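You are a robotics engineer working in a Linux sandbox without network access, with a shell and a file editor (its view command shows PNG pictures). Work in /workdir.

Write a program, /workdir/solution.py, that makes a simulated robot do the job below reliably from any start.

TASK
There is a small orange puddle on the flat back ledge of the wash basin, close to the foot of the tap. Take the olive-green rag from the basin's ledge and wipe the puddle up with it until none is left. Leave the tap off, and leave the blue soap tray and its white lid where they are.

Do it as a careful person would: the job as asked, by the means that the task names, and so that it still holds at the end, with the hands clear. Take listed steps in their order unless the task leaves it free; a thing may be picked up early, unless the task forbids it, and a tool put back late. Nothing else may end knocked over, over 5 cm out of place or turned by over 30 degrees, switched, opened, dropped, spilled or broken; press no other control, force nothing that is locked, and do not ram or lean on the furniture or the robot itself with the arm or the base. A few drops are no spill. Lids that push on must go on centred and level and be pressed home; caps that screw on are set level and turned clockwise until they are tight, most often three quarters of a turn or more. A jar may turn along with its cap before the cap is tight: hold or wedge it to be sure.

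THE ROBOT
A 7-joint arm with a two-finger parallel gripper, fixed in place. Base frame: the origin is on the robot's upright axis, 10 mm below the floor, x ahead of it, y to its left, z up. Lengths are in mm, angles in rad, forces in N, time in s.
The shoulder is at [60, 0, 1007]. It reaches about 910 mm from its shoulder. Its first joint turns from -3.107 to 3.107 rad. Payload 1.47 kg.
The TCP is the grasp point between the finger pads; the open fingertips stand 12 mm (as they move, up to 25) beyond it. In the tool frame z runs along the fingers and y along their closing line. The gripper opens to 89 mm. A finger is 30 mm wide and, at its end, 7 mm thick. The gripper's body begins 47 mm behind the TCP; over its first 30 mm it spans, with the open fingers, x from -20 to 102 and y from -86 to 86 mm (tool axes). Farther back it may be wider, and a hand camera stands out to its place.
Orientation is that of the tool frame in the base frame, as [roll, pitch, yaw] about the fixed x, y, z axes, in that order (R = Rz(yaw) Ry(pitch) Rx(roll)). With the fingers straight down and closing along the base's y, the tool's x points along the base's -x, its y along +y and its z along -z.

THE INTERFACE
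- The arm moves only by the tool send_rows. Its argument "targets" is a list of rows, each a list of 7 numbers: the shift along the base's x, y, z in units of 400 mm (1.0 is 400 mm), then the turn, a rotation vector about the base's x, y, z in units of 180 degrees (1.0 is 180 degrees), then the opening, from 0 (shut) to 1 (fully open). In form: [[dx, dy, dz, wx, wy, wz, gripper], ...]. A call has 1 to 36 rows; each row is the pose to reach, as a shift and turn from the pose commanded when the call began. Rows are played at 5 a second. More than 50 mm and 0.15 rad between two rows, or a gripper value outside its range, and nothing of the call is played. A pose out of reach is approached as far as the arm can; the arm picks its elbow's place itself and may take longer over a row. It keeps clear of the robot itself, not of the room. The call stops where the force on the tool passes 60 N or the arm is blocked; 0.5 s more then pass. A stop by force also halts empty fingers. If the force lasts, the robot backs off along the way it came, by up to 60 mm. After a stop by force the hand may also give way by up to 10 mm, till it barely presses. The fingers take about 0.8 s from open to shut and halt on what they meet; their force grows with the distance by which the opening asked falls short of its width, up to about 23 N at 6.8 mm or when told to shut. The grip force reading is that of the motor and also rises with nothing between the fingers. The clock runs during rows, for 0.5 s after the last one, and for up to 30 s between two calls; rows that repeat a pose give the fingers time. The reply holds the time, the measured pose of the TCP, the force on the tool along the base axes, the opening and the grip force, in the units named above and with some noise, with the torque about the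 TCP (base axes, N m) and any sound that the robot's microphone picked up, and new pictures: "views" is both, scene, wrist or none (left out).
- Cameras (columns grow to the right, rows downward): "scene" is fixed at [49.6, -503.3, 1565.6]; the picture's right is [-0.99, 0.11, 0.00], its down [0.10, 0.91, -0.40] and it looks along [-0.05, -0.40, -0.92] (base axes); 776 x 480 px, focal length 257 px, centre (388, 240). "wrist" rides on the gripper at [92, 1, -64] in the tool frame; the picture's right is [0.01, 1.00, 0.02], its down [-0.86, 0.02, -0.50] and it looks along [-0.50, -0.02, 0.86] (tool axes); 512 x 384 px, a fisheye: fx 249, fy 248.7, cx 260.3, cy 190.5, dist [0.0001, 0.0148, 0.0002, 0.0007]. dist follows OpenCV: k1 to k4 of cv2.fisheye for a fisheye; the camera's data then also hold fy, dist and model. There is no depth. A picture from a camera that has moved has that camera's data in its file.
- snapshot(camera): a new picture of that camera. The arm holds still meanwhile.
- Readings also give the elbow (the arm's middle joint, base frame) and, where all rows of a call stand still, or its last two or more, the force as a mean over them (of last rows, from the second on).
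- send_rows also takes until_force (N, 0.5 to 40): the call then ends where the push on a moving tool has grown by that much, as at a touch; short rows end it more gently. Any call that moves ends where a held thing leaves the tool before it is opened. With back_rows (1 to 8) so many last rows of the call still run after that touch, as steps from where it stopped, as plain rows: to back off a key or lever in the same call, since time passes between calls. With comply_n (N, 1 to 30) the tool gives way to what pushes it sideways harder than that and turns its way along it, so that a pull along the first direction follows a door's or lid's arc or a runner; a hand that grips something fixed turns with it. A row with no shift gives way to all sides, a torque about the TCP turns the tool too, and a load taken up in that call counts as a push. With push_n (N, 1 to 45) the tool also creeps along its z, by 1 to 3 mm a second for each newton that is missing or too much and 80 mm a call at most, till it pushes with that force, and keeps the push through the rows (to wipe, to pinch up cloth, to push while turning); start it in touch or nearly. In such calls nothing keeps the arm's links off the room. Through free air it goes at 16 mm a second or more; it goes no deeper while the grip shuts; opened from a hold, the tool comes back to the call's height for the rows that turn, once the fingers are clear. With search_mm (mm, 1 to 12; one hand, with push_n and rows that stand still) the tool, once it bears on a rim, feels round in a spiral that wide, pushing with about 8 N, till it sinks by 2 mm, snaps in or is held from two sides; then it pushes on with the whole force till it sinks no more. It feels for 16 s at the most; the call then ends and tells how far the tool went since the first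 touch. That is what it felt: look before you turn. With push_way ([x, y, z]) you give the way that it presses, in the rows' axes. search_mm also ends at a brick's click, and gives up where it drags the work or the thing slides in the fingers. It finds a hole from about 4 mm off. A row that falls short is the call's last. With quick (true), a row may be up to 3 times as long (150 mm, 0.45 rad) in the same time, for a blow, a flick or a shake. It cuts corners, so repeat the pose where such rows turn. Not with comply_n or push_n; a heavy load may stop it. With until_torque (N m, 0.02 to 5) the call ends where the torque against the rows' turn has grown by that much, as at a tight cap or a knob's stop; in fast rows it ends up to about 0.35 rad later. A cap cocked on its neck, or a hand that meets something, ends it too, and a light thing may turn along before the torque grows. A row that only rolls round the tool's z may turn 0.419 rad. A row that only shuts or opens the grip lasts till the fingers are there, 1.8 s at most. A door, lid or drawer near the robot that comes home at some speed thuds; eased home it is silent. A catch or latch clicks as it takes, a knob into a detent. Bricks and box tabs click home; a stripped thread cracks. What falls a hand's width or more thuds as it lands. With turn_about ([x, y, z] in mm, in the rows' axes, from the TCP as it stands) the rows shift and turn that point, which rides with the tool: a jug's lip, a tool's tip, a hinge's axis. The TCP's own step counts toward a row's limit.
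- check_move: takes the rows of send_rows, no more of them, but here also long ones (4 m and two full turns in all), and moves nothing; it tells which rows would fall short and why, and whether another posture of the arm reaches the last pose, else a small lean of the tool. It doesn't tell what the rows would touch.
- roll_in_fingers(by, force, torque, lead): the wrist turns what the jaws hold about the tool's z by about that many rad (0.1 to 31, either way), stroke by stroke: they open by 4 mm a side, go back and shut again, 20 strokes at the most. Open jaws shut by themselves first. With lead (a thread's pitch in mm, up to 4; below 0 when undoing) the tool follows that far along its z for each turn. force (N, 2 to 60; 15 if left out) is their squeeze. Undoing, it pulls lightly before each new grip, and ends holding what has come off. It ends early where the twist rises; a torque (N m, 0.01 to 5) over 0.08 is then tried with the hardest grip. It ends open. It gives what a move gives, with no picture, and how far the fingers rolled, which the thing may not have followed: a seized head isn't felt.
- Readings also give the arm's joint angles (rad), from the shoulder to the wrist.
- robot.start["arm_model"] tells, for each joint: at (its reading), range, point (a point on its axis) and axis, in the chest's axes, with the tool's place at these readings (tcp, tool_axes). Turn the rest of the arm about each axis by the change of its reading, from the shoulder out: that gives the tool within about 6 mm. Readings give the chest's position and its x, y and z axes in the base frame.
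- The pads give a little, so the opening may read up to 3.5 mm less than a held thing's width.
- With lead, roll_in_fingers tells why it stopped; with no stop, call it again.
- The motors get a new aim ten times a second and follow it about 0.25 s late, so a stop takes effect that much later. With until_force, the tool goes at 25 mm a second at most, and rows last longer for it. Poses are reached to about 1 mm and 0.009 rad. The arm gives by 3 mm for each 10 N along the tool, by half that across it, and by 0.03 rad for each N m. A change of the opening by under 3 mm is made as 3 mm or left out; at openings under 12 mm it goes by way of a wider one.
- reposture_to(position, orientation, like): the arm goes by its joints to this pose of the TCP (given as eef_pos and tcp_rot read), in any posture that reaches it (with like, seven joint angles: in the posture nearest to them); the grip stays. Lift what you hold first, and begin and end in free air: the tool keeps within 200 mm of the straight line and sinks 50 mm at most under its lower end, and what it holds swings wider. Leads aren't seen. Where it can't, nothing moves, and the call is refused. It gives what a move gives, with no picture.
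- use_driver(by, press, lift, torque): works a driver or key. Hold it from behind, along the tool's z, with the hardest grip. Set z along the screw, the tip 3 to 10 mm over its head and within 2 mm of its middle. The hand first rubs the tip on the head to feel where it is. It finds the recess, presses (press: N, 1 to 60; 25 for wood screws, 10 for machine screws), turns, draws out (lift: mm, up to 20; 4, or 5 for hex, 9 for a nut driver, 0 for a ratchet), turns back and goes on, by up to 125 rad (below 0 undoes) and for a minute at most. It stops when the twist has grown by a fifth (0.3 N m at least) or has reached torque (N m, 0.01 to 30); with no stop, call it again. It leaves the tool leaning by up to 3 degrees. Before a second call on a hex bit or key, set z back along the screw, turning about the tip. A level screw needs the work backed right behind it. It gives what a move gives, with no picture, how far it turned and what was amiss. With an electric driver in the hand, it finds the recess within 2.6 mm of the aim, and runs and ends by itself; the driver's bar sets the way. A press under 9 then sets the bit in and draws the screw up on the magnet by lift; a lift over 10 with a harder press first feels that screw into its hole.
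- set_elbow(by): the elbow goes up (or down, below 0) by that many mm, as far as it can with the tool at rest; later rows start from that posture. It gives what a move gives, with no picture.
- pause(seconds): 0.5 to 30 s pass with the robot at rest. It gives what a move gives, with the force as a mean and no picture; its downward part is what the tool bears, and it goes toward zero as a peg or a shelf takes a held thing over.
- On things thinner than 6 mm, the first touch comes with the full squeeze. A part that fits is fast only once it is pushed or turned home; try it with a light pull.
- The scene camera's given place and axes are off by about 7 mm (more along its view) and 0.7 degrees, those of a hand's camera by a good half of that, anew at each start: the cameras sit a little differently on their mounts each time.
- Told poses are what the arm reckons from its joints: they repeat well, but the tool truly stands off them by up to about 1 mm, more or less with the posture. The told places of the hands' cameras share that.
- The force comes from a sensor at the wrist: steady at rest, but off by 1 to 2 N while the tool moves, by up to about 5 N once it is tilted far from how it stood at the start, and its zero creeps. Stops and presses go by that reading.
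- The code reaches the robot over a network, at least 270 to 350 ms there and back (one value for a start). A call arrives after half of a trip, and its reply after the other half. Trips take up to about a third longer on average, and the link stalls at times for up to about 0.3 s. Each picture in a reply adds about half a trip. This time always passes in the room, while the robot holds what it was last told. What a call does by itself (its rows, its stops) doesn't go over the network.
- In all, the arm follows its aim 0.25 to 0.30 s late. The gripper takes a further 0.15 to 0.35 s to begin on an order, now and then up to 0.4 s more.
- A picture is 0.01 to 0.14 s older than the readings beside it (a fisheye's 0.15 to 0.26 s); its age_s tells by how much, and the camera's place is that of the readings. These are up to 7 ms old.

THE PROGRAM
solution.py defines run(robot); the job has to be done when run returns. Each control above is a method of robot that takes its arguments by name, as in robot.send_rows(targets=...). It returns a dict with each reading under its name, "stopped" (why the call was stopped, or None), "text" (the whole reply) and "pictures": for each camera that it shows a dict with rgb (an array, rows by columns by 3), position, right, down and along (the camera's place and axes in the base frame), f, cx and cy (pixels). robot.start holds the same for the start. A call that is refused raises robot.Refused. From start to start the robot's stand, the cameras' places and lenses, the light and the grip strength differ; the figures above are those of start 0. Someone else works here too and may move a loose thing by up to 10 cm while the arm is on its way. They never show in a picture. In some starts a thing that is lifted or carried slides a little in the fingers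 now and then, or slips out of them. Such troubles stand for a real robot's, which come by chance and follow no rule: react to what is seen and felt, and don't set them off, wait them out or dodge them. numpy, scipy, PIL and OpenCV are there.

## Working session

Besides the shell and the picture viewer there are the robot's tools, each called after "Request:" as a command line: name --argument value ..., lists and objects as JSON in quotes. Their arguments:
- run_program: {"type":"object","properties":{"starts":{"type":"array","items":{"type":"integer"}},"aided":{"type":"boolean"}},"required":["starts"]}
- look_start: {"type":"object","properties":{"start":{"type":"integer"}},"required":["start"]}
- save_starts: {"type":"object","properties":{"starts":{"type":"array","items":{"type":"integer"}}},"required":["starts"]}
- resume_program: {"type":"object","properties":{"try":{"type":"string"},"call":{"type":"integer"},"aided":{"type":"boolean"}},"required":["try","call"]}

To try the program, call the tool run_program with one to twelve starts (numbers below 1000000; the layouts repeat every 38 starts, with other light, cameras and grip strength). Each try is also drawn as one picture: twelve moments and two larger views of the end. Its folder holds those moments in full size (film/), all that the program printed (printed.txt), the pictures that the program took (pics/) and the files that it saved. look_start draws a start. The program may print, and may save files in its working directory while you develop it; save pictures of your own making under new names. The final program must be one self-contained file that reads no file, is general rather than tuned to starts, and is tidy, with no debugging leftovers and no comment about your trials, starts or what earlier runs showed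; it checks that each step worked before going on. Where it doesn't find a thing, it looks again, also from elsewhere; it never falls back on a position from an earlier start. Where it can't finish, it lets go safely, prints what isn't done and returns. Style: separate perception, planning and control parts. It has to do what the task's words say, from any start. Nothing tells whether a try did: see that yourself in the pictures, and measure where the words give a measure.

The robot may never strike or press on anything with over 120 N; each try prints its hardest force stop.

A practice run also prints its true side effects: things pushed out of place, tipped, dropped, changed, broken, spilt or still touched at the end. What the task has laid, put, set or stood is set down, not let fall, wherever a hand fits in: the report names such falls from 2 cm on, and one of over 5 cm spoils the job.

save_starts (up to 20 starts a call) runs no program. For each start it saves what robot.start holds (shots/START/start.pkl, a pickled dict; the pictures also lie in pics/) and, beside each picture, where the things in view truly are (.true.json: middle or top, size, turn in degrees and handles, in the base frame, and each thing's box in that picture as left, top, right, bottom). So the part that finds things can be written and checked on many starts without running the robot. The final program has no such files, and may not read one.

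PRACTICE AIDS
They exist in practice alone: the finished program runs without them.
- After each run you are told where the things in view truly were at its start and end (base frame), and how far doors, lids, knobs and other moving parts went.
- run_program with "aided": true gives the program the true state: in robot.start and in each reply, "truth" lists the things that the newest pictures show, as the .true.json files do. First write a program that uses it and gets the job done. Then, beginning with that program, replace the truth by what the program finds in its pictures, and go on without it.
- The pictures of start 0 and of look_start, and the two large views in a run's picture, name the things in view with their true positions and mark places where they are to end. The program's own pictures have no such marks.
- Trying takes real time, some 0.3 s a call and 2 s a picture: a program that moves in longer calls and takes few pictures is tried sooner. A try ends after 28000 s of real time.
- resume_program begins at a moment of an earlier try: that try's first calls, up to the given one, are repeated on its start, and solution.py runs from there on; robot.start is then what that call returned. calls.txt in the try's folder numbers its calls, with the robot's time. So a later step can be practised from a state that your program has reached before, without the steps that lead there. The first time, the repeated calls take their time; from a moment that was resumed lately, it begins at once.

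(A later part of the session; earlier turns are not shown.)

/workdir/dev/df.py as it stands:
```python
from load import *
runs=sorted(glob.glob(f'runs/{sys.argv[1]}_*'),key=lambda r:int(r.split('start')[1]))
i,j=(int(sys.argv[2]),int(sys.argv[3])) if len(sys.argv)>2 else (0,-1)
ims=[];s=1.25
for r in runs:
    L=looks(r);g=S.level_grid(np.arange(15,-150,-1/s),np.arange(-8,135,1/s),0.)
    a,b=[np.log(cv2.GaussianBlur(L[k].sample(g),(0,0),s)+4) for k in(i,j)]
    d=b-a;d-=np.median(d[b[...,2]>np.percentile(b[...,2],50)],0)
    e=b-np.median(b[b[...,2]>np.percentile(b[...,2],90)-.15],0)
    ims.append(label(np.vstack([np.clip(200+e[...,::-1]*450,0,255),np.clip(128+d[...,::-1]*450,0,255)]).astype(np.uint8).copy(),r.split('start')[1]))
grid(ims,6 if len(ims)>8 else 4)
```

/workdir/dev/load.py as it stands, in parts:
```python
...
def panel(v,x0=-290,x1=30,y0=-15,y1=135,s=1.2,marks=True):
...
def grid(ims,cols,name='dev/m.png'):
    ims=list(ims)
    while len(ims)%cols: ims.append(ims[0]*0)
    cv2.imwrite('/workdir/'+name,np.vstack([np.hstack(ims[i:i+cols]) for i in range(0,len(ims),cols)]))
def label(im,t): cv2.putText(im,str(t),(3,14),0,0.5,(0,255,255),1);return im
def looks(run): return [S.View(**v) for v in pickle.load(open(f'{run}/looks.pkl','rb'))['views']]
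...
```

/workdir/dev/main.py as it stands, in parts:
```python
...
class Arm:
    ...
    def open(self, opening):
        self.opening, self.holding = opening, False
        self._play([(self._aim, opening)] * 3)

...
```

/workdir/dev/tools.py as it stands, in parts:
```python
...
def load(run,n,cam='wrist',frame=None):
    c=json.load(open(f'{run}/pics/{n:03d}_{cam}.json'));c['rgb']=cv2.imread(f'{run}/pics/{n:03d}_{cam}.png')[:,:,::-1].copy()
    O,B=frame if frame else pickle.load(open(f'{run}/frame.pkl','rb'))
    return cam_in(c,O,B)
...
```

Request:
run_program --starts '[1001,1002,1003,1006,1008,1009,1015,1017,1020,1023,1029,1035]'

```text
start 1001: the program ran to its end; ended at 140 s after 57 calls; force stops 0; side effects: none; picture: runs/027_start1001/film.png
truly, at the start (base frame, mm): wiping rag middle [236.0, -717.0, 840.0], its own corners [[323.0, -692.0, 854.0], [224.0, -801.0, 857.0], [221.0, -798.0, 850.0], [320.0, -693.0, 856.0]], 48% lying open; basin tap middle [361.0, -571.0, 943.0], turned to 0.0 degrees (shut 0.0, open 90.0); soap case lid middle [396.0, -502.0, 849.0], turned -175.0 degrees
truly, at the end (base frame, mm): wiping rag middle [237.0, -706.0, 847.0], its own corners [[252.0, -675.0, 835.0], [236.0, -775.0, 859.0], [223.0, -775.0, 857.0], [290.0, -662.0, 844.0]], 33% lying open; basin tap middle [361.0, -571.0, 943.0], turned to 0.0 degrees (shut 0.0, open 90.0); soap case lid middle [396.0, -502.0, 849.0], turned -175.0 degrees; soap case middle [466.0, -384.0, 845.0], turned -107.0 degrees
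truly, parts that move: basin tap turns from 0 (shut) to 90 (open) degrees: 0 at the start, 0 to 0 on the way, 0 at the end
Done: the puddle is wiped up and the rag is back on the ledge.

start 1002: the program ran to its end; ended at 137 s after 57 calls; force stops 0; side effects: none; picture: runs/027_start1002/film.png
truly, at the start (base frame, mm): wiping rag middle [209.0, -748.0, 853.0], its own corners [[298.0, -729.0, 868.0], [191.0, -831.0, 870.0], [189.0, -827.0, 864.0], [296.0, -729.0, 869.0]], 48% lying open
truly, at the end (base frame, mm): wiping rag middle [205.0, -739.0, 860.0], its own corners [[228.0, -702.0, 853.0], [188.0, -808.0, 880.0], [195.0, -804.0, 874.0], [277.0, -697.0, 873.0]], 36% lying open; basin tap middle [345.0, -612.0, 956.0], turned to 0.0 degrees (shut 0.0, open 90.0); soap case lid middle [392.0, -546.0, 863.0], turned -180.0 degrees; soap case middle [456.0, -432.0, 859.0], turned -98.0 degrees
truly, parts that move: basin tap turns from 0 (shut) to 90 (open) degrees: 0 at the start, 0 to 0 on the way, 0 at the end
Done: the puddle is wiped up and the rag is back on the ledge.

start 1003: the program ran to its end; ended at 143 s after 57 calls; force stops 0; side effects: none; picture: runs/027_start1003/film.png
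truly, at the start (base frame, mm): wiping rag middle [271.0, -711.0, 842.0], its own corners [[357.0, -682.0, 856.0], [262.0, -795.0, 859.0], [259.0, -792.0, 852.0], [355.0, -683.0, 858.0]], 48% lying open; soap case middle [493.0, -368.0, 847.0], turned -86.0 degrees; soap case lid middle [428.0, -485.0, 852.0], turned 164.0 degrees; basin tap middle [390.0, -560.0, 945.0], turned to 0.0 degrees (shut 0.0, open 90.0)
truly, at the end (base frame, mm): wiping rag middle [275.0, -697.0, 853.0], its own corners [[286.0, -694.0, 840.0], [235.0, -746.0, 850.0], [238.0, -739.0, 846.0], [313.0, -674.0, 845.0]], 22% lying open; basin tap middle [390.0, -560.0, 945.0], turned to 0.0 degrees (shut 0.0, open 90.0); soap case lid middle [428.0, -485.0, 852.0], turned 164.0 degrees; soap case middle [493.0, -368.0, 847.0], turned -86.0 degrees
truly, parts that move: basin tap turns from 0 (shut) to 90 (open) degrees: 0 at the start, 0 to 0 on the way, 0 at the end
Done: the puddle is wiped up and the rag is back on the ledge.

start 1006: the program ran to its end; ended at 143 s after 57 calls; force stops 0; side effects: none; picture: runs/027_start1006/film.png
truly, at the start (base frame, mm): wiping rag middle [103.0, -808.0, 841.0], its own corners [[193.0, -796.0, 855.0], [78.0, -889.0, 858.0], [76.0, -886.0, 851.0], [190.0, -797.0, 857.0]], 48% lying open; soap case middle [378.0, -517.0, 846.0], turned -115.0 degrees; basin tap middle [248.0, -683.0, 944.0], turned to 0.0 degrees (shut 0.0, open 90.0); soap case lid middle [295.0, -621.0, 850.0], turned 149.0 degrees
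truly, at the end (base frame, mm): wiping rag middle [107.0, -798.0, 850.0], its own corners [[145.0, -763.0, 854.0], [71.0, -848.0, 874.0], [69.0, -845.0, 866.0], [134.0, -761.0, 840.0]], 25% lying open; basin tap middle [248.0, -683.0, 944.0], turned to 0.0 degrees (shut 0.0, open 90.0); soap case lid middle [295.0, -621.0, 850.0], turned 149.0 degrees; soap case middle [378.0, -517.0, 846.0], turned -115.0 degrees
truly, parts that move: basin tap turns from 0 (shut) to 90 (open) degrees: 0 at the start, 0 to 0 on the way, 0 at the end
Done: the puddle is wiped up and the rag is back on the ledge.

start 1008: the program ran to its end; ended at 140 s after 57 calls; force stops 0; side effects: none; picture: runs/027_start1008/film.png
truly, at the start (base frame, mm): wiping rag middle [168.0, -687.0, 836.0], its own corners [[257.0, -673.0, 851.0], [146.0, -769.0, 853.0], [143.0, -765.0, 847.0], [255.0, -673.0, 852.0]], 48% lying open; basin tap middle [310.0, -558.0, 940.0], turned to 0.0 degrees (shut 0.0, open 90.0)
truly, at the end (base frame, mm): wiping rag middle [160.0, -683.0, 841.0], its own corners [[216.0, -660.0, 832.0], [148.0, -763.0, 839.0], [137.0, -751.0, 835.0], [224.0, -654.0, 854.0]], 36% lying open; basin tap middle [310.0, -558.0, 940.0], turned to 0.0 degrees (shut 0.0, open 90.0); soap case lid middle [355.0, -484.0, 846.0], turned 160.0 degrees; soap case middle [442.0, -386.0, 842.0], turned -131.0 degrees
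truly, parts that move: basin tap turns from 0 (shut) to 90 (open) degrees: 0 at the start, 0 to 0 on the way, 0 at the end
Done: the puddle is wiped up and the rag is back on the ledge.

start 1009: the program ran to its end; ended at 138 s after 57 calls; force stops 0; side effects: none; picture: runs/027_start1009/film.png
truly, at the start (base frame, mm): wiping rag middle [625.0, -481.0, 840.0], its own corners [[683.0, -411.0, 855.0], [663.0, -557.0, 857.0], [659.0, -556.0, 851.0], [681.0, -412.0, 856.0]], 48% lying open
truly, at the end (base frame, mm): wiping rag middle [620.0, -488.0, 846.0], its own corners [[632.0, -453.0, 842.0], [666.0, -548.0, 844.0], [660.0, -546.0, 842.0], [631.0, -455.0, 841.0]], 33% lying open; basin tap middle [646.0, -290.0, 943.0], turned to 0.0 degrees (shut 0.0, open 90.0); soap case lid middle [634.0, -208.0, 850.0], turned -159.0 degrees; soap case middle [639.0, -75.0, 846.0], turned -55.0 degrees
truly, parts that move: basin tap turns from 0 (shut) to 90 (open) degrees: 0 at the start, 0 to 0 on the way, 0 at the end
Done: the puddle is wiped up and the rag is back on the ledge.

start 1015: the program ran to its end; ended at 147 s after 57 calls; force stops 0; side effects: none; picture: runs/027_start1015/film.png
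truly, at the start (base frame, mm): wiping rag middle [225.0, -776.0, 843.0], its own corners [[313.0, -754.0, 857.0], [210.0, -860.0, 860.0], [207.0, -856.0, 853.0], [311.0, -755.0, 859.0]], 48% lying open
truly, at the end (base frame, mm): wiping rag middle [238.0, -753.0, 852.0], its own corners [[269.0, -777.0, 838.0], [258.0, -808.0, 844.0], [254.0, -801.0, 843.0], [269.0, -759.0, 838.0]], 19% lying open; basin tap middle [356.0, -636.0, 946.0], turned to 0.0 degrees (shut 0.0, open 90.0); soap case lid middle [399.0, -563.0, 852.0], turned 173.0 degrees; soap case middle [478.0, -461.0, 848.0], turned -124.0 degrees
truly, parts that move: basin tap turns from 0 (shut) to 90 (open) degrees: 0 at the start, 0 to 0 on the way, 0 at the end
Done: the puddle is wiped up and the rag is back on the ledge.

start 1017: the program ran to its end; ended at 140 s after 57 calls; force stops 0; side effects: none; picture: runs/027_start1017/film.png
truly, at the start (base frame, mm): wiping rag middle [205.0, -749.0, 852.0], its own corners [[292.0, -725.0, 867.0], [191.0, -832.0, 869.0], [188.0, -829.0, 863.0], [290.0, -726.0, 868.0]], 48% lying open; basin tap middle [333.0, -606.0, 955.0], turned to 0.0 degrees (shut 0.0, open 90.0)
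truly, at the end (base frame, mm): wiping rag middle [204.0, -740.0, 861.0], its own corners [[278.0, -738.0, 855.0], [166.0, -805.0, 859.0], [157.0, -787.0, 884.0], [269.0, -716.0, 876.0]], 34% lying open; basin tap middle [333.0, -606.0, 955.0], turned to 0.0 degrees (shut 0.0, open 90.0); soap case lid middle [367.0, -537.0, 862.0], turned 173.0 degrees; soap case middle [447.0, -426.0, 858.0], turned -131.0 degrees
truly, parts that move: basin tap turns from 0 (shut) to 90 (open) degrees: 0 at the start, 0 to 0 on the way, 0 at the end
Done: the puddle is wiped up and the rag is back on the ledge.

start 1020: the program ran to its end; ended at 150 s after 59 calls; force stops 0; side effects: none; picture: runs/027_start1020/film.png
truly, at the start (base frame, mm): wiping rag middle [112.0, -785.0, 853.0], its own corners [[202.0, -775.0, 868.0], [86.0, -867.0, 870.0], [84.0, -863.0, 864.0], [200.0, -775.0, 869.0]], 48% lying open; soap case middle [405.0, -503.0, 859.0], turned -122.0 degrees; basin tap middle [259.0, -662.0, 957.0], turned to 0.0 degrees (shut 0.0, open 90.0); soap case lid middle [307.0, -599.0, 863.0], turned 160.0 degrees
truly, at the end (base frame, mm): wiping rag middle [116.0, -768.0, 860.0], its own corners [[161.0, -730.0, 859.0], [87.0, -832.0, 879.0], [83.0, -830.0, 874.0], [168.0, -734.0, 881.0]], 32% lying open; basin tap middle [259.0, -662.0, 957.0], turned to 0.0 degrees (shut 0.0, open 90.0); soap case lid middle [307.0, -599.0, 863.0], turned 160.0 degrees; soap case middle [405.0, -503.0, 859.0], turned -122.0 degrees
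truly, parts that move: basin tap turns from 0 (shut) to 90 (open) degrees: 0 at the start, 0 to 0 on the way, 0 at the end
Done: the puddle is wiped up and the rag is back on the ledge.

start 1023: the program ran to its end; ended at 146 s after 57 calls; force stops 0; side effects: none; picture: runs/027_start1023/film.png
truly, at the start (base frame, mm): wiping rag middle [229.0, -769.0, 853.0], its own corners [[317.0, -748.0, 867.0], [213.0, -853.0, 869.0], [210.0, -849.0, 863.0], [315.0, -748.0, 869.0]], 48% lying open
truly, at the end (base frame, mm): wiping rag middle [221.0, -766.0, 859.0], its own corners [[200.0, -814.0, 848.0], [191.0, -833.0, 850.0], [193.0, -823.0, 850.0], [235.0, -770.0, 848.0]], 26% lying open; basin tap middle [360.0, -629.0, 956.0], turned to 0.0 degrees (shut 0.0, open 90.0); soap case lid middle [403.0, -554.0, 862.0], turned 162.0 degrees; soap case middle [474.0, -452.0, 858.0], turned -95.0 degrees
truly, parts that move: basin tap turns from 0 (shut) to 90 (open) degrees: 0 at the start, 0 to 0 on the way, 0 at the end
Done: the puddle is wiped up and the rag is back on the ledge.

start 1029: the program ran to its end; ended at 152 s after 59 calls; force stops 0; side effects: none; picture: runs/027_start1029/film.png
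truly, at the start (base frame, mm): wiping rag middle [222.0, -755.0, 849.0], its own corners [[310.0, -729.0, 863.0], [210.0, -839.0, 865.0], [207.0, -835.0, 859.0], [307.0, -730.0, 865.0]], 48% lying open; soap case middle [464.0, -428.0, 854.0], turned -90.0 degrees; basin tap middle [348.0, -609.0, 952.0], turned to 0.0 degrees (shut 0.0, open 90.0); soap case lid middle [388.0, -535.0, 858.0], turned 176.0 degrees
truly, at the end (base frame, mm): wiping rag middle [221.0, -737.0, 856.0], its own corners [[256.0, -689.0, 869.0], [207.0, -810.0, 873.0], [206.0, -806.0, 868.0], [252.0, -684.0, 868.0]], 32% lying open; basin tap middle [348.0, -609.0, 952.0], turned to 0.0 degrees (shut 0.0, open 90.0); soap case lid middle [388.0, -535.0, 858.0], turned 176.0 degrees; soap case middle [464.0, -428.0, 854.0], turned -90.0 degrees
truly, parts that move: basin tap turns from 0 (shut) to 90 (open) degrees: 0 at the start, 0 to 0 on the way, 0 at the end
Done: the puddle is wiped up and the rag is back on the ledge.

start 1035: the program ran to its end; ended at 148 s after 58 calls; force stops 0; side effects: none; picture: runs/027_start1035/film.png
truly, at the start (base frame, mm): wiping rag middle [683.0, -275.0, 841.0], its own corners [[727.0, -196.0, 855.0], [733.0, -344.0, 857.0], [729.0, -343.0, 851.0], [726.0, -198.0, 857.0]], 48% lying open; basin tap middle [670.0, -84.0, 944.0], turned to 0.0 degrees (shut 0.0, open 90.0); soap case lid middle [641.0, -8.0, 850.0], turned -133.0 degrees; soap case middle [618.0, 126.0, 846.0], turned -74.0 degrees
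truly, at the end (base frame, mm): wiping rag middle [676.0, -271.0, 848.0], its own corners [[699.0, -262.0, 836.0], [733.0, -307.0, 847.0], [730.0, -304.0, 844.0], [688.0, -230.0, 856.0]], 31% lying open; basin tap middle [670.0, -84.0, 944.0], turned to 0.0 degrees (shut 0.0, open 90.0); soap case lid middle [641.0, -8.0, 850.0], turned -133.0 degrees; soap case middle [618.0, 126.0, 846.0], turned -74.0 degrees
truly, parts that move: basin tap turns from 0 (shut) to 90 (open) degrees: 0 at the start, 0 to 0 on the way, 0 at the end
Done: the puddle is wiped up and the rag is back on the ledge.
```

```bash
cd /workdir && python3 dev/rb.py 027 && python3 dev/df.py 027 && cp dev/m.png dev/z.png && cat > dev/t.py <<'E'
from load import *
ims=[]
for r in sorted(glob.glob(f'runs/{sys.argv[1]}_*')):
    L=looks(r);s=r.split('start')[1];ims+=[label(panel(L[i],s=1.1,marks=False),f'{s} {n}') for i,n in((0,'before'),(-1,'after'))]
grid(ims,4)
E
cp dev/t.py dev/ba.py; python3 dev/ba.py 027
```

```text
runs/027_start1001 k0 n6 3733 3677 3654 0 0 0 0 
runs/027_start1002 k0 n6 3788 3787 3695 0 0 0 0 
runs/027_start1003 k0 n6 3699 3679 3673 0 0 0 0 
runs/027_start1006 k0 n6 3659 3628 3612 0 0 0 0 
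runs/027_start1008 k0 n6 3696 3594 3647 0 0 0 0 
runs/027_start1009 k0 n6 3669 3649 3582 0 0 0 0 
runs/027_start1015 k0 n6 3678 3682 3632 0 0 0 0 
runs/027_start1017 k0 n6 3714 3670 3619 0 0 0 0 
runs/027_start1020 k0 n6 3622 3605 3557 0 0 0 0 
runs/027_start1023 k0 n6 3678 3628 3702 0 0 0 0 
runs/027_start1029 k0 n6 3584 3560 3522 0 0 0 0 
runs/027_start1035 k0 n6 3712 3654 3657 0 0 0 0 
```

View /workdir/dev/m.png

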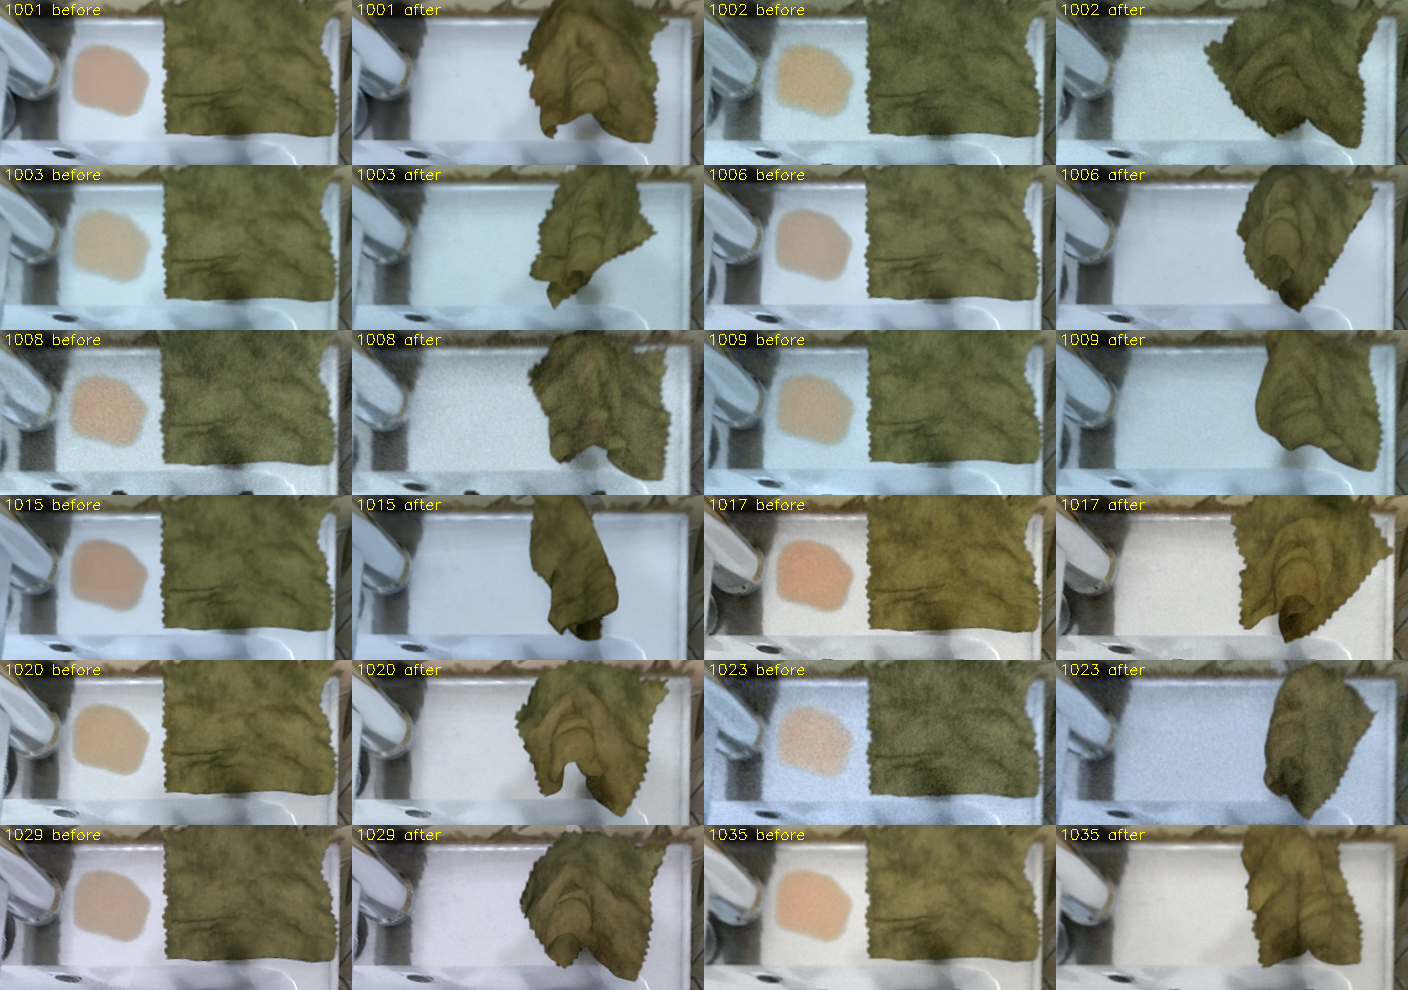

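View /workdir/dev/z.png

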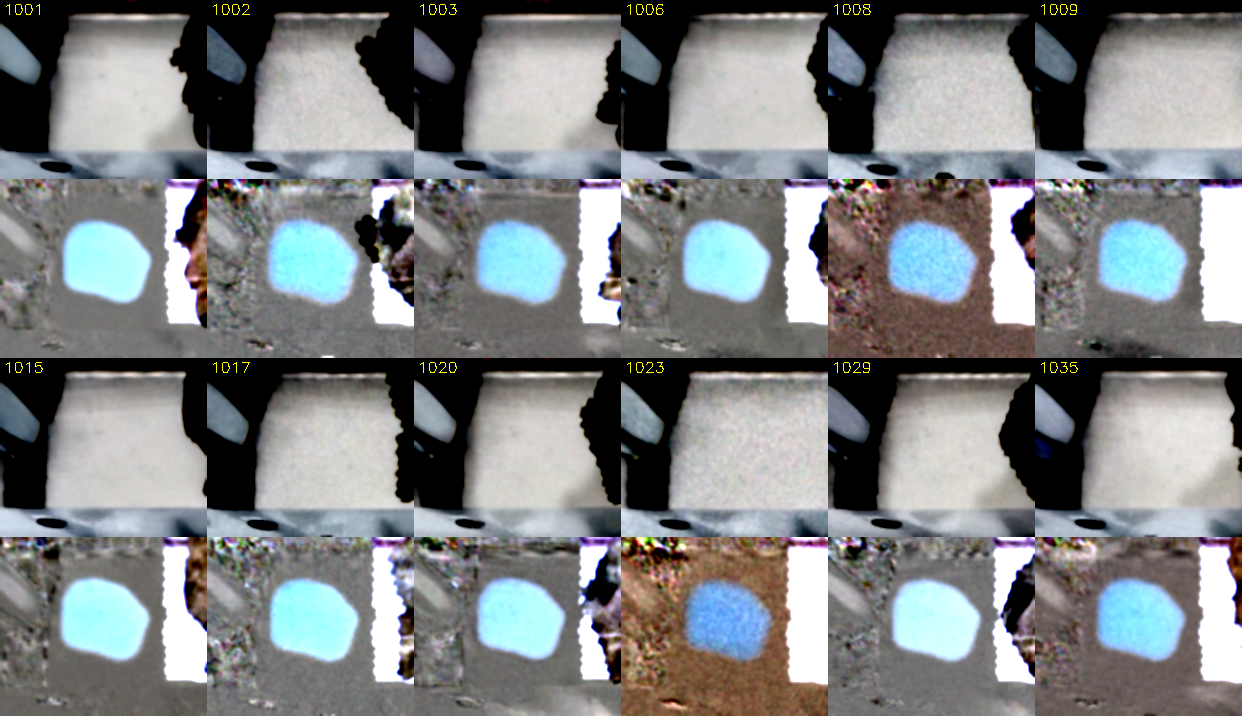

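```bash
cd /workdir && cp dev/main.py dev/main_v027.py && cat > dev/mkf.py <<'E'
import sys,json,glob
T=[]
for a in sys.argv[1:]:
    s,n=a.split('=');f=(glob.glob(f'shots/{s}/pics/000_scene.json')+glob.glob(f'runs/023_start{s}/pics/000_scene.json'))[0]
    T.append((json.load(open(f))['position'],n))
open('solution.py','w').write(''.join(open(f'dev/{f}.py').read() for f in('main','dbg','faults'))+f'_TABLE={T}\n')
E
tail -1 runs/022_start10/solution.py; python3 dev/mkf.py 29=reach:4 35=reach:1 10=drop:2:-100:165:24 2=drop:2:-75:60:24; tail -1 solution.py
```

```text
_TABLE=[([398.6, 643.5, 1561.5], 'wind:40'), ([398.6, 642.1, 1406.8], 'wind:60'), ([49.4, 492.6, 1394.2], 'reach:2'), ([399.3, 492.0, 1569.1], 'drop:2:-170:135:24'), ([220.3, 644.6, 1557.0], 'drop:1:-100:165:24'), ([50.6, 493.3, 1392.9], 'drop:2:-150:140:24'), ([398.9, 492.6, 1555.1], 'drop:3:-70:125:24')]
_TABLE=[([52.3, -497.6, 1402.2], 'reach:4'), ([54.9, -499.7, 1403.7], 'reach:1'), ([220.3, 644.6, 1557.0], 'drop:2:-100:165:24'), ([396.9, 494.5, 1391.2], 'drop:2:-75:60:24')]
```

Request:
run_program --starts '[29,35,10,2]' --aided true

```text
start 29: the program ran to its end; ended at 157 s after 67 calls; force stops 0; side effects: none; picture: runs/028_start29/film.png
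truly, at the start (base frame, mm): wiping rag middle [205.0, -749.0, 852.0], its own corners [[292.0, -725.0, 867.0], [191.0, -832.0, 869.0], [188.0, -829.0, 863.0], [290.0, -726.0, 868.0]], 48% lying open
truly, at the end (base frame, mm): wiping rag middle [208.0, -728.0, 858.0], its own corners [[238.0, -700.0, 850.0], [183.0, -805.0, 849.0], [181.0, -794.0, 850.0], [241.0, -707.0, 851.0]], 34% lying open; basin tap middle [333.0, -606.0, 955.0], turned to 0.0 degrees (shut 0.0, open 90.0); soap case lid middle [367.0, -537.0, 862.0], turned 173.0 degrees; soap case middle [447.0, -426.0, 858.0], turned -131.0 degrees
truly, parts that move: basin tap turns from 0 (shut) to 90 (open) degrees: 0 at the start, 0 to 0 on the way, 0 at the end
Trying again: INJECTED.
Done: the puddle is wiped up and the rag is back on the ledge.

start 35: the program ran to its end; ended at 160 s after 67 calls; force stops 0; side effects: none; picture: runs/028_start35/film.png
truly, at the start (base frame, mm): wiping rag middle [229.0, -769.0, 853.0], its own corners [[317.0, -748.0, 867.0], [213.0, -853.0, 869.0], [210.0, -849.0, 863.0], [315.0, -748.0, 869.0]], 48% lying open; basin tap middle [360.0, -629.0, 956.0], turned to 0.0 degrees (shut 0.0, open 90.0); soap case lid middle [403.0, -554.0, 862.0], turned 162.0 degrees; soap case middle [474.0, -452.0, 858.0], turned -95.0 degrees
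truly, at the end (base frame, mm): wiping rag middle [214.0, -774.0, 858.0], its own corners [[182.0, -821.0, 848.0], [197.0, -841.0, 848.0], [197.0, -833.0, 850.0], [192.0, -813.0, 848.0]], 26% lying open; basin tap middle [360.0, -629.0, 956.0], turned to 0.0 degrees (shut 0.0, open 90.0); soap case lid middle [403.0, -554.0, 862.0], turned 162.0 degrees; soap case middle [474.0, -452.0, 858.0], turned -95.0 degrees
truly, parts that move: basin tap turns from 0 (shut) to 90 (open) degrees: 0 at the start, 0 to 0 on the way, 0 at the end
Trying again: INJECTED.
Done: the puddle is wiped up and the rag is back on the ledge.

start 10: the program ran to its end; ended at 177 s after 75 calls; force stops 0; side effects: none; picture: runs/028_start10/film.png
truly, at the start (base frame, mm): wiping rag middle [256.0, -692.0, 846.0], its own corners [[342.0, -663.0, 860.0], [247.0, -776.0, 862.0], [244.0, -773.0, 856.0], [340.0, -664.0, 862.0]], 48% lying open; soap case middle [479.0, -350.0, 851.0], turned -122.0 degrees; soap case lid middle [413.0, -471.0, 855.0], turned -177.0 degrees; basin tap middle [376.0, -542.0, 949.0], turned to 0.0 degrees (shut 0.0, open 90.0)
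truly, at the end (base frame, mm): wiping rag middle [257.0, -676.0, 857.0], its own corners [[241.0, -644.0, 871.0], [216.0, -658.0, 869.0], [220.0, -659.0, 868.0], [208.0, -650.0, 841.0]], 18% lying open; basin tap middle [376.0, -542.0, 949.0], turned to 0.0 degrees (shut 0.0, open 90.0); soap case lid middle [413.0, -471.0, 855.0], turned -177.0 degrees; soap case middle [479.0, -350.0, 851.0], turned -122.0 degrees
truly, parts that move: basin tap turns from 0 (shut) to 90 (open) degrees: 0 at the start, 0 to 0 on the way, 0 at the end
INJECTED drop at [-100.9  165.7   21.5] width 0.0
Trying again: the rag slipped out of the fingers.
Done: the puddle is wiped up and the rag is back on the ledge.

start 2: the program ran to its end; ended at 158 s after 69 calls; force stops 0; side effects: none; picture: runs/028_start2/film.png
truly, at the start (base frame, mm): wiping rag middle [171.0, -787.0, 839.0], its own corners [[260.0, -767.0, 853.0], [153.0, -870.0, 856.0], [151.0, -866.0, 849.0], [257.0, -768.0, 855.0]], 48% lying open; basin tap middle [305.0, -650.0, 942.0], turned to 0.0 degrees (shut 0.0, open 90.0); soap case lid middle [352.0, -581.0, 849.0], turned 170.0 degrees
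truly, at the end (base frame, mm): wiping rag middle [181.0, -773.0, 847.0], its own corners [[207.0, -744.0, 837.0], [144.0, -821.0, 863.0], [142.0, -820.0, 856.0], [202.0, -743.0, 836.0]], 24% lying open; basin tap middle [305.0, -650.0, 942.0], turned to 0.0 degrees (shut 0.0, open 90.0); soap case lid middle [352.0, -581.0, 849.0], turned 170.0 degrees; soap case middle [428.0, -476.0, 844.0], turned -111.0 degrees
truly, parts that move: basin tap turns from 0 (shut) to 90 (open) degrees: 0 at the start, 0 to 0 on the way, 0 at the end
INJECTED drop at [-75.8  60.8  21.6] width 0.0
Trying again: the rag slipped out of the fingers.
Done: the puddle is wiped up and the rag is back on the ledge.
```

```bash
cd /workdir && python3 dev/ba.py 028 && cp dev/main.py solution.py && md5sum solution.py runs/027_start1001/solution.py && grep -n -i -E 'open\(|pickle|truth|inject|start [0-9]' solution.py
```

```text
4c819dcea0ba9b8dc1bae53c5714dea6  solution.py
4c819dcea0ba9b8dc1bae53c5714dea6  runs/027_start1001/solution.py
593:    def open(self, opening):
797:            self.arm.open(PINCH_OPENING)
```

View /workdir/dev/m.png

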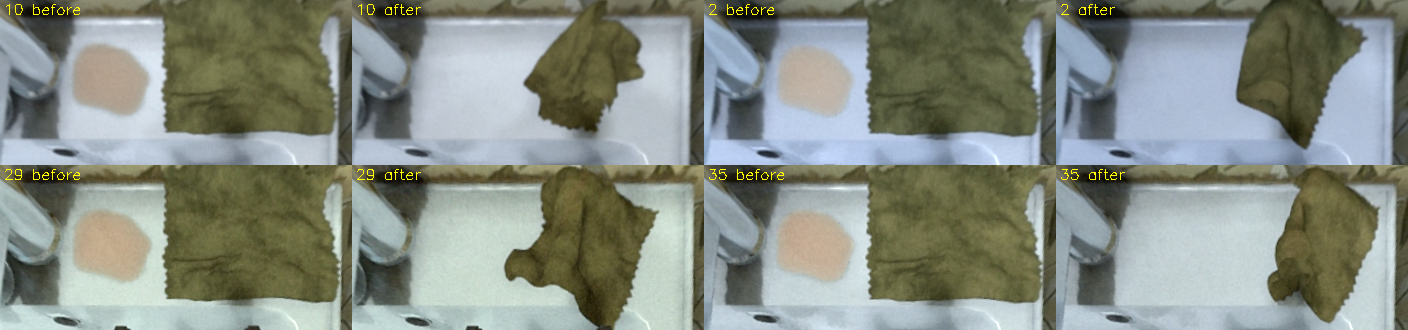

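Request:
run_program --starts '[2014,2053,2094,2133,2172,2211,2250,2291,2334,2378,2418,2457]'

```text
start 2014: the program ran to its end; ended at 138 s after 57 calls; force stops 0; side effects: none; picture: runs/029_start2014/film.png
truly, at the start (base frame, mm): wiping rag middle [205.0, -717.0, 856.0], its own corners [[293.0, -695.0, 870.0], [190.0, -800.0, 872.0], [187.0, -797.0, 866.0], [291.0, -695.0, 872.0]], 48% lying open; basin tap middle [335.0, -576.0, 959.0], turned to 0.0 degrees (shut 0.0, open 90.0); soap case lid middle [368.0, -507.0, 865.0], turned -174.0 degrees; soap case middle [447.0, -396.0, 861.0], turned -116.0 degrees
truly, at the end (base frame, mm): wiping rag middle [209.0, -704.0, 861.0], its own corners [[277.0, -667.0, 890.0], [201.0, -786.0, 875.0], [201.0, -782.0, 873.0], [266.0, -658.0, 888.0]], 41% lying open; basin tap middle [335.0, -576.0, 959.0], turned to 0.0 degrees (shut 0.0, open 90.0); soap case lid middle [368.0, -507.0, 865.0], turned -174.0 degrees; soap case middle [447.0, -396.0, 861.0], turned -116.0 degrees
truly, parts that move: basin tap turns from 0 (shut) to 90 (open) degrees: 0 at the start, 0 to 0 on the way, 0 at the end
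Done: the puddle is wiped up and the rag is back on the ledge.

start 2053: the program ran to its end; ended at 146 s after 58 calls; force stops 0; side effects: none; picture: runs/029_start2053/film.png
truly, at the start (base frame, mm): wiping rag middle [161.0, -782.0, 838.0], its own corners [[251.0, -768.0, 852.0], [139.0, -864.0, 855.0], [136.0, -861.0, 848.0], [248.0, -768.0, 854.0]], 48% lying open; soap case middle [437.0, -485.0, 843.0], turned -123.0 degrees
truly, at the end (base frame, mm): wiping rag middle [156.0, -775.0, 844.0], its own corners [[149.0, -762.0, 834.0], [140.0, -841.0, 864.0], [142.0, -838.0, 858.0], [207.0, -717.0, 848.0]], 30% lying open; basin tap middle [303.0, -653.0, 941.0], turned to 0.0 degrees (shut 0.0, open 90.0); soap case lid middle [342.0, -583.0, 847.0], turned 162.0 degrees; soap case middle [437.0, -485.0, 843.0], turned -123.0 degrees
truly, parts that move: basin tap turns from 0 (shut) to 90 (open) degrees: 0 at the start, 0 to 0 on the way, 0 at the end
Done: the puddle is wiped up and the rag is back on the ledge.

start 2094: the program ran to its end; ended at 145 s after 57 calls; force stops 0; side effects: none; picture: runs/029_start2094/film.png
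truly, at the start (base frame, mm): wiping rag middle [713.0, -343.0, 851.0], its own corners [[762.0, -266.0, 865.0], [759.0, -414.0, 867.0], [755.0, -413.0, 861.0], [761.0, -268.0, 867.0]], 48% lying open; basin tap middle [712.0, -151.0, 954.0], turned to 0.0 degrees (shut 0.0, open 90.0)
truly, at the end (base frame, mm): wiping rag middle [710.0, -345.0, 860.0], its own corners [[729.0, -310.0, 846.0], [749.0, -406.0, 851.0], [742.0, -401.0, 850.0], [721.0, -322.0, 852.0]], 26% lying open; basin tap middle [712.0, -151.0, 954.0], turned to 0.0 degrees (shut 0.0, open 90.0); soap case lid middle [688.0, -73.0, 860.0], turned -151.0 degrees; soap case middle [675.0, 60.0, 856.0], turned -87.0 degrees
truly, parts that move: basin tap turns from 0 (shut) to 90 (open) degrees: 0 at the start, 0 to 0 on the way, 0 at the end
Done: the puddle is wiped up and the rag is back on the ledge.

start 2133: the program ran to its end; ended at 150 s after 59 calls; force stops 0; side effects: none; picture: runs/029_start2133/film.png
truly, at the start (base frame, mm): wiping rag middle [662.0, -460.0, 850.0], its own corners [[716.0, -387.0, 864.0], [704.0, -534.0, 867.0], [700.0, -533.0, 860.0], [715.0, -389.0, 866.0]], 48% lying open; soap case middle [651.0, -55.0, 855.0], turned -63.0 degrees; soap case lid middle [659.0, -182.0, 859.0], turned -155.0 degrees; basin tap middle [672.0, -269.0, 953.0], turned to 0.0 degrees (shut 0.0, open 90.0)
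truly, at the end (base frame, mm): wiping rag middle [653.0, -451.0, 856.0], its own corners [[644.0, -399.0, 847.0], [688.0, -511.0, 877.0], [688.0, -506.0, 874.0], [638.0, -390.0, 851.0]], 30% lying open; basin tap middle [672.0, -269.0, 953.0], turned to 0.0 degrees (shut 0.0, open 90.0); soap case lid middle [659.0, -182.0, 859.0], turned -155.0 degrees; soap case middle [651.0, -55.0, 855.0], turned -63.0 degrees
truly, parts that move: basin tap turns from 0 (shut) to 90 (open) degrees: 0 at the start, 0 to 0 on the way, 0 at the end
Done: the puddle is wiped up and the rag is back on the ledge.

start 2172: the program ran to its end; ended at 146 s after 57 calls; force stops 0; side effects: none; picture: runs/029_start2172/film.png
truly, at the start (base frame, mm): wiping rag middle [223.0, -734.0, 855.0], its own corners [[311.0, -713.0, 869.0], [207.0, -817.0, 871.0], [204.0, -814.0, 865.0], [309.0, -714.0, 871.0]], 48% lying open
truly, at the end (base frame, mm): wiping rag middle [224.0, -723.0, 859.0], its own corners [[305.0, -694.0, 882.0], [212.0, -805.0, 876.0], [212.0, -801.0, 872.0], [288.0, -679.0, 883.0]], 44% lying open; basin tap middle [355.0, -595.0, 958.0], turned to 0.0 degrees (shut 0.0, open 90.0); soap case lid middle [399.0, -522.0, 864.0], turned 173.0 degrees; soap case middle [475.0, -423.0, 860.0], turned -110.0 degrees
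truly, parts that move: basin tap turns from 0 (shut) to 90 (open) degrees: 0 at the start, 0 to 0 on the way, 0 at the end
Done: the puddle is wiped up and the rag is back on the ledge.

start 2211: the program ran to its end; ended at 143 s after 57 calls; force stops 0; side effects: none; picture: runs/029_start2211/film.png
truly, at the start (base frame, mm): wiping rag middle [254.0, -724.0, 840.0], its own corners [[340.0, -697.0, 855.0], [243.0, -808.0, 857.0], [240.0, -805.0, 851.0], [338.0, -698.0, 856.0]], 48% lying open; basin tap middle [377.0, -577.0, 944.0], turned to 0.0 degrees (shut 0.0, open 90.0); soap case lid middle [418.0, -498.0, 850.0], turned 163.0 degrees; soap case middle [489.0, -397.0, 846.0], turned -127.0 degrees
truly, at the end (base frame, mm): wiping rag middle [267.0, -697.0, 850.0], its own corners [[302.0, -663.0, 861.0], [230.0, -747.0, 871.0], [230.0, -744.0, 866.0], [300.0, -658.0, 859.0]], 25% lying open; basin tap middle [377.0, -577.0, 944.0], turned to 0.0 degrees (shut 0.0, open 90.0); soap case lid middle [418.0, -498.0, 850.0], turned 163.0 degrees; soap case middle [489.0, -397.0, 846.0], turned -127.0 degrees
truly, parts that move: basin tap turns from 0 (shut) to 90 (open) degrees: 0 at the start, 0 to 0 on the way, 0 at the end
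Done: the puddle is wiped up and the rag is back on the ledge.

start 2250: the program ran to its end; ended at 145 s after 58 calls; force stops 0; side effects: none; picture: runs/029_start2250/film.png
truly, at the start (base frame, mm): wiping rag middle [659.0, -362.0, 838.0], its own corners [[706.0, -285.0, 853.0], [706.0, -433.0, 855.0], [702.0, -432.0, 849.0], [705.0, -287.0, 854.0]], 48% lying open; basin tap middle [654.0, -170.0, 942.0], turned to 0.0 degrees (shut 0.0, open 90.0)
truly, at the end (base frame, mm): wiping rag middle [646.0, -345.0, 846.0], its own corners [[634.0, -281.0, 864.0], [691.0, -402.0, 867.0], [686.0, -407.0, 853.0], [634.0, -287.0, 875.0]], 32% lying open; basin tap middle [654.0, -170.0, 942.0], turned to 0.0 degrees (shut 0.0, open 90.0); soap case lid middle [632.0, -93.0, 848.0], turned -141.0 degrees; soap case middle [616.0, 42.0, 844.0], turned -73.0 degrees
truly, parts that move: basin tap turns from 0 (shut) to 90 (open) degrees: 0 at the start, 0 to 0 on the way, 0 at the end
Done: the puddle is wiped up and the rag is back on the ledge.

start 2291: the program ran to its end; ended at 142 s after 57 calls; force stops 0; side effects: none; picture: runs/029_start2291/film.png
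truly, at the start (base frame, mm): wiping rag middle [724.0, -333.0, 837.0], its own corners [[766.0, -252.0, 851.0], [777.0, -400.0, 853.0], [773.0, -399.0, 847.0], [765.0, -254.0, 853.0]], 48% lying open; basin tap middle [704.0, -142.0, 940.0], turned to 0.0 degrees (shut 0.0, open 90.0)
truly, at the end (base frame, mm): wiping rag middle [716.0, -316.0, 841.0], its own corners [[765.0, -245.0, 842.0], [764.0, -388.0, 844.0], [764.0, -382.0, 847.0], [759.0, -253.0, 857.0]], 44% lying open; basin tap middle [704.0, -142.0, 940.0], turned to 0.0 degrees (shut 0.0, open 90.0); soap case lid middle [677.0, -62.0, 846.0], turned -138.0 degrees; soap case middle [646.0, 62.0, 842.0], turned -45.0 degrees
truly, parts that move: basin tap turns from 0 (shut) to 90 (open) degrees: 0 at the start, 0 to 0 on the way, 0 at the end
Done: the puddle is wiped up and the rag is back on the ledge.

start 2334: the program ran to its end; ended at 146 s after 57 calls; force stops 0; side effects: none; picture: runs/029_start2334/film.png
truly, at the start (base frame, mm): wiping rag middle [114.0, -795.0, 847.0], its own corners [[205.0, -783.0, 862.0], [89.0, -876.0, 864.0], [87.0, -872.0, 858.0], [202.0, -784.0, 863.0]], 48% lying open; basin tap middle [261.0, -671.0, 950.0], turned to 0.0 degrees (shut 0.0, open 90.0); soap case middle [392.0, -507.0, 853.0], turned -118.0 degrees; soap case lid middle [302.0, -612.0, 857.0], turned 164.0 degrees
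truly, at the end (base frame, mm): wiping rag middle [98.0, -802.0, 854.0], its own corners [[151.0, -807.0, 843.0], [89.0, -878.0, 849.0], [88.0, -871.0, 848.0], [133.0, -775.0, 844.0]], 32% lying open; basin tap middle [261.0, -671.0, 950.0], turned to 0.0 degrees (shut 0.0, open 90.0); soap case lid middle [302.0, -612.0, 857.0], turned 164.0 degrees; soap case middle [392.0, -507.0, 853.0], turned -118.0 degrees
truly, parts that move: basin tap turns from 0 (shut) to 90 (open) degrees: 0 at the start, 0 to 0 on the way, 0 at the end
Done: the puddle is wiped up and the rag is back on the ledge.

start 2378: the program ran to its end; ended at 150 s after 58 calls; force stops 0; side effects: none; picture: runs/029_start2378/film.png
truly, at the start (base frame, mm): wiping rag middle [276.0, -724.0, 839.0], its own corners [[362.0, -694.0, 854.0], [268.0, -808.0, 856.0], [265.0, -805.0, 850.0], [359.0, -695.0, 855.0]], 48% lying open; soap case middle [506.0, -387.0, 845.0], turned -111.0 degrees; soap case lid middle [422.0, -498.0, 849.0], turned 170.0 degrees; basin tap middle [394.0, -572.0, 942.0], turned to 0.0 degrees (shut 0.0, open 90.0)
truly, at the end (base frame, mm): wiping rag middle [281.0, -711.0, 850.0], its own corners [[311.0, -675.0, 853.0], [247.0, -763.0, 867.0], [246.0, -760.0, 862.0], [306.0, -675.0, 840.0]], 24% lying open; basin tap middle [394.0, -572.0, 942.0], turned to 0.0 degrees (shut 0.0, open 90.0); soap case lid middle [422.0, -498.0, 849.0], turned 170.0 degrees; soap case middle [506.0, -387.0, 845.0], turned -111.0 degrees
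truly, parts that move: basin tap turns from 0 (shut) to 90 (open) degrees: 0 at the start, 0 to 0 on the way, 0 at the end
Done: the puddle is wiped up and the rag is back on the ledge.

start 2418: the program ran to its end; ended at 145 s after 57 calls; force stops 0; side effects: none; picture: runs/029_start2418/film.png
truly, at the start (base frame, mm): wiping rag middle [96.0, -782.0, 855.0], its own corners [[186.0, -772.0, 870.0], [70.0, -863.0, 872.0], [68.0, -859.0, 866.0], [184.0, -773.0, 871.0]], 48% lying open; soap case middle [383.0, -504.0, 861.0], turned -116.0 degrees; soap case lid middle [296.0, -597.0, 865.0], turned 165.0 degrees; basin tap middle [245.0, -660.0, 959.0], turned to 0.0 degrees (shut 0.0, open 90.0)
truly, at the end (base frame, mm): wiping rag middle [102.0, -771.0, 864.0], its own corners [[149.0, -792.0, 851.0], [92.0, -835.0, 859.0], [97.0, -828.0, 856.0], [142.0, -761.0, 856.0]], 25% lying open; basin tap middle [245.0, -660.0, 959.0], turned to 0.0 degrees (shut 0.0, open 90.0); soap case lid middle [296.0, -597.0, 865.0], turned 165.0 degrees; soap case middle [383.0, -504.0, 861.0], turned -116.0 degrees
truly, parts that move: basin tap turns from 0 (shut) to 90 (open) degrees: 0 at the start, 0 to 0 on the way, 0 at the end
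Done: the puddle is wiped up and the rag is back on the ledge.

start 2457: the program ran to its end; ended at 140 s after 57 calls; force stops 0; side effects: none; picture: runs/029_start2457/film.png
truly, at the start (base frame, mm): wiping rag middle [148.0, -751.0, 837.0], its own corners [[238.0, -738.0, 851.0], [124.0, -832.0, 853.0], [122.0, -829.0, 847.0], [235.0, -738.0, 853.0]], 48% lying open; basin tap middle [292.0, -624.0, 940.0], turned to 0.0 degrees (shut 0.0, open 90.0)
truly, at the end (base frame, mm): wiping rag middle [155.0, -735.0, 844.0], its own corners [[196.0, -733.0, 832.0], [142.0, -790.0, 838.0], [147.0, -782.0, 836.0], [176.0, -728.0, 846.0]], 19% lying open; basin tap middle [292.0, -624.0, 940.0], turned to 0.0 degrees (shut 0.0, open 90.0); soap case lid middle [337.0, -556.0, 846.0], turned 168.0 degrees; soap case middle [434.0, -464.0, 842.0], turned -108.0 degrees
truly, parts that move: basin tap turns from 0 (shut) to 90 (open) degrees: 0 at the start, 0 to 0 on the way, 0 at the end
Done: the puddle is wiped up and the rag is back on the ledge.
```

```bash
cd /workdir && python3 dev/rb.py 029 && python3 dev/df.py 029 && cp dev/m.png dev/z.png && python3 dev/ba.py 029; md5sum solution.py runs/029_start2457/solution.py
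```

```text
runs/029_start2014 k0 n6 3718 3712 3692 0 0 0 0 
runs/029_start2053 k0 n6 3641 3628 3551 0 0 0 0 
runs/029_start2094 k0 n6 3643 3605 3599 0 0 0 0 
runs/029_start2133 k0 n6 3678 3658 3695 0 0 0 0 
runs/029_start2172 k0 n6 3750 3713 3641 0 0 0 0 
runs/029_start2211 k0 n6 3694 3661 3604 0 0 0 0 
runs/029_start2250 k0 n6 3755 3774 3769 0 0 0 0 
runs/029_start2291 k0 n6 3745 3722 3756 0 0 0 0 
runs/029_start2334 k0 n6 3692 3628 3673 0 0 0 0 
runs/029_start2378 k0 n6 3606 3606 3549 0 0 0 0 
runs/029_start2418 k0 n6 3654 3597 3580 0 0 0 0 
runs/029_start2457 k0 n6 3699 3709 3630 0 0 0 0 
4c819dcea0ba9b8dc1bae53c5714dea6  solution.py
4c819dcea0ba9b8dc1bae53c5714dea6  runs/029_start2457/solution.py
```

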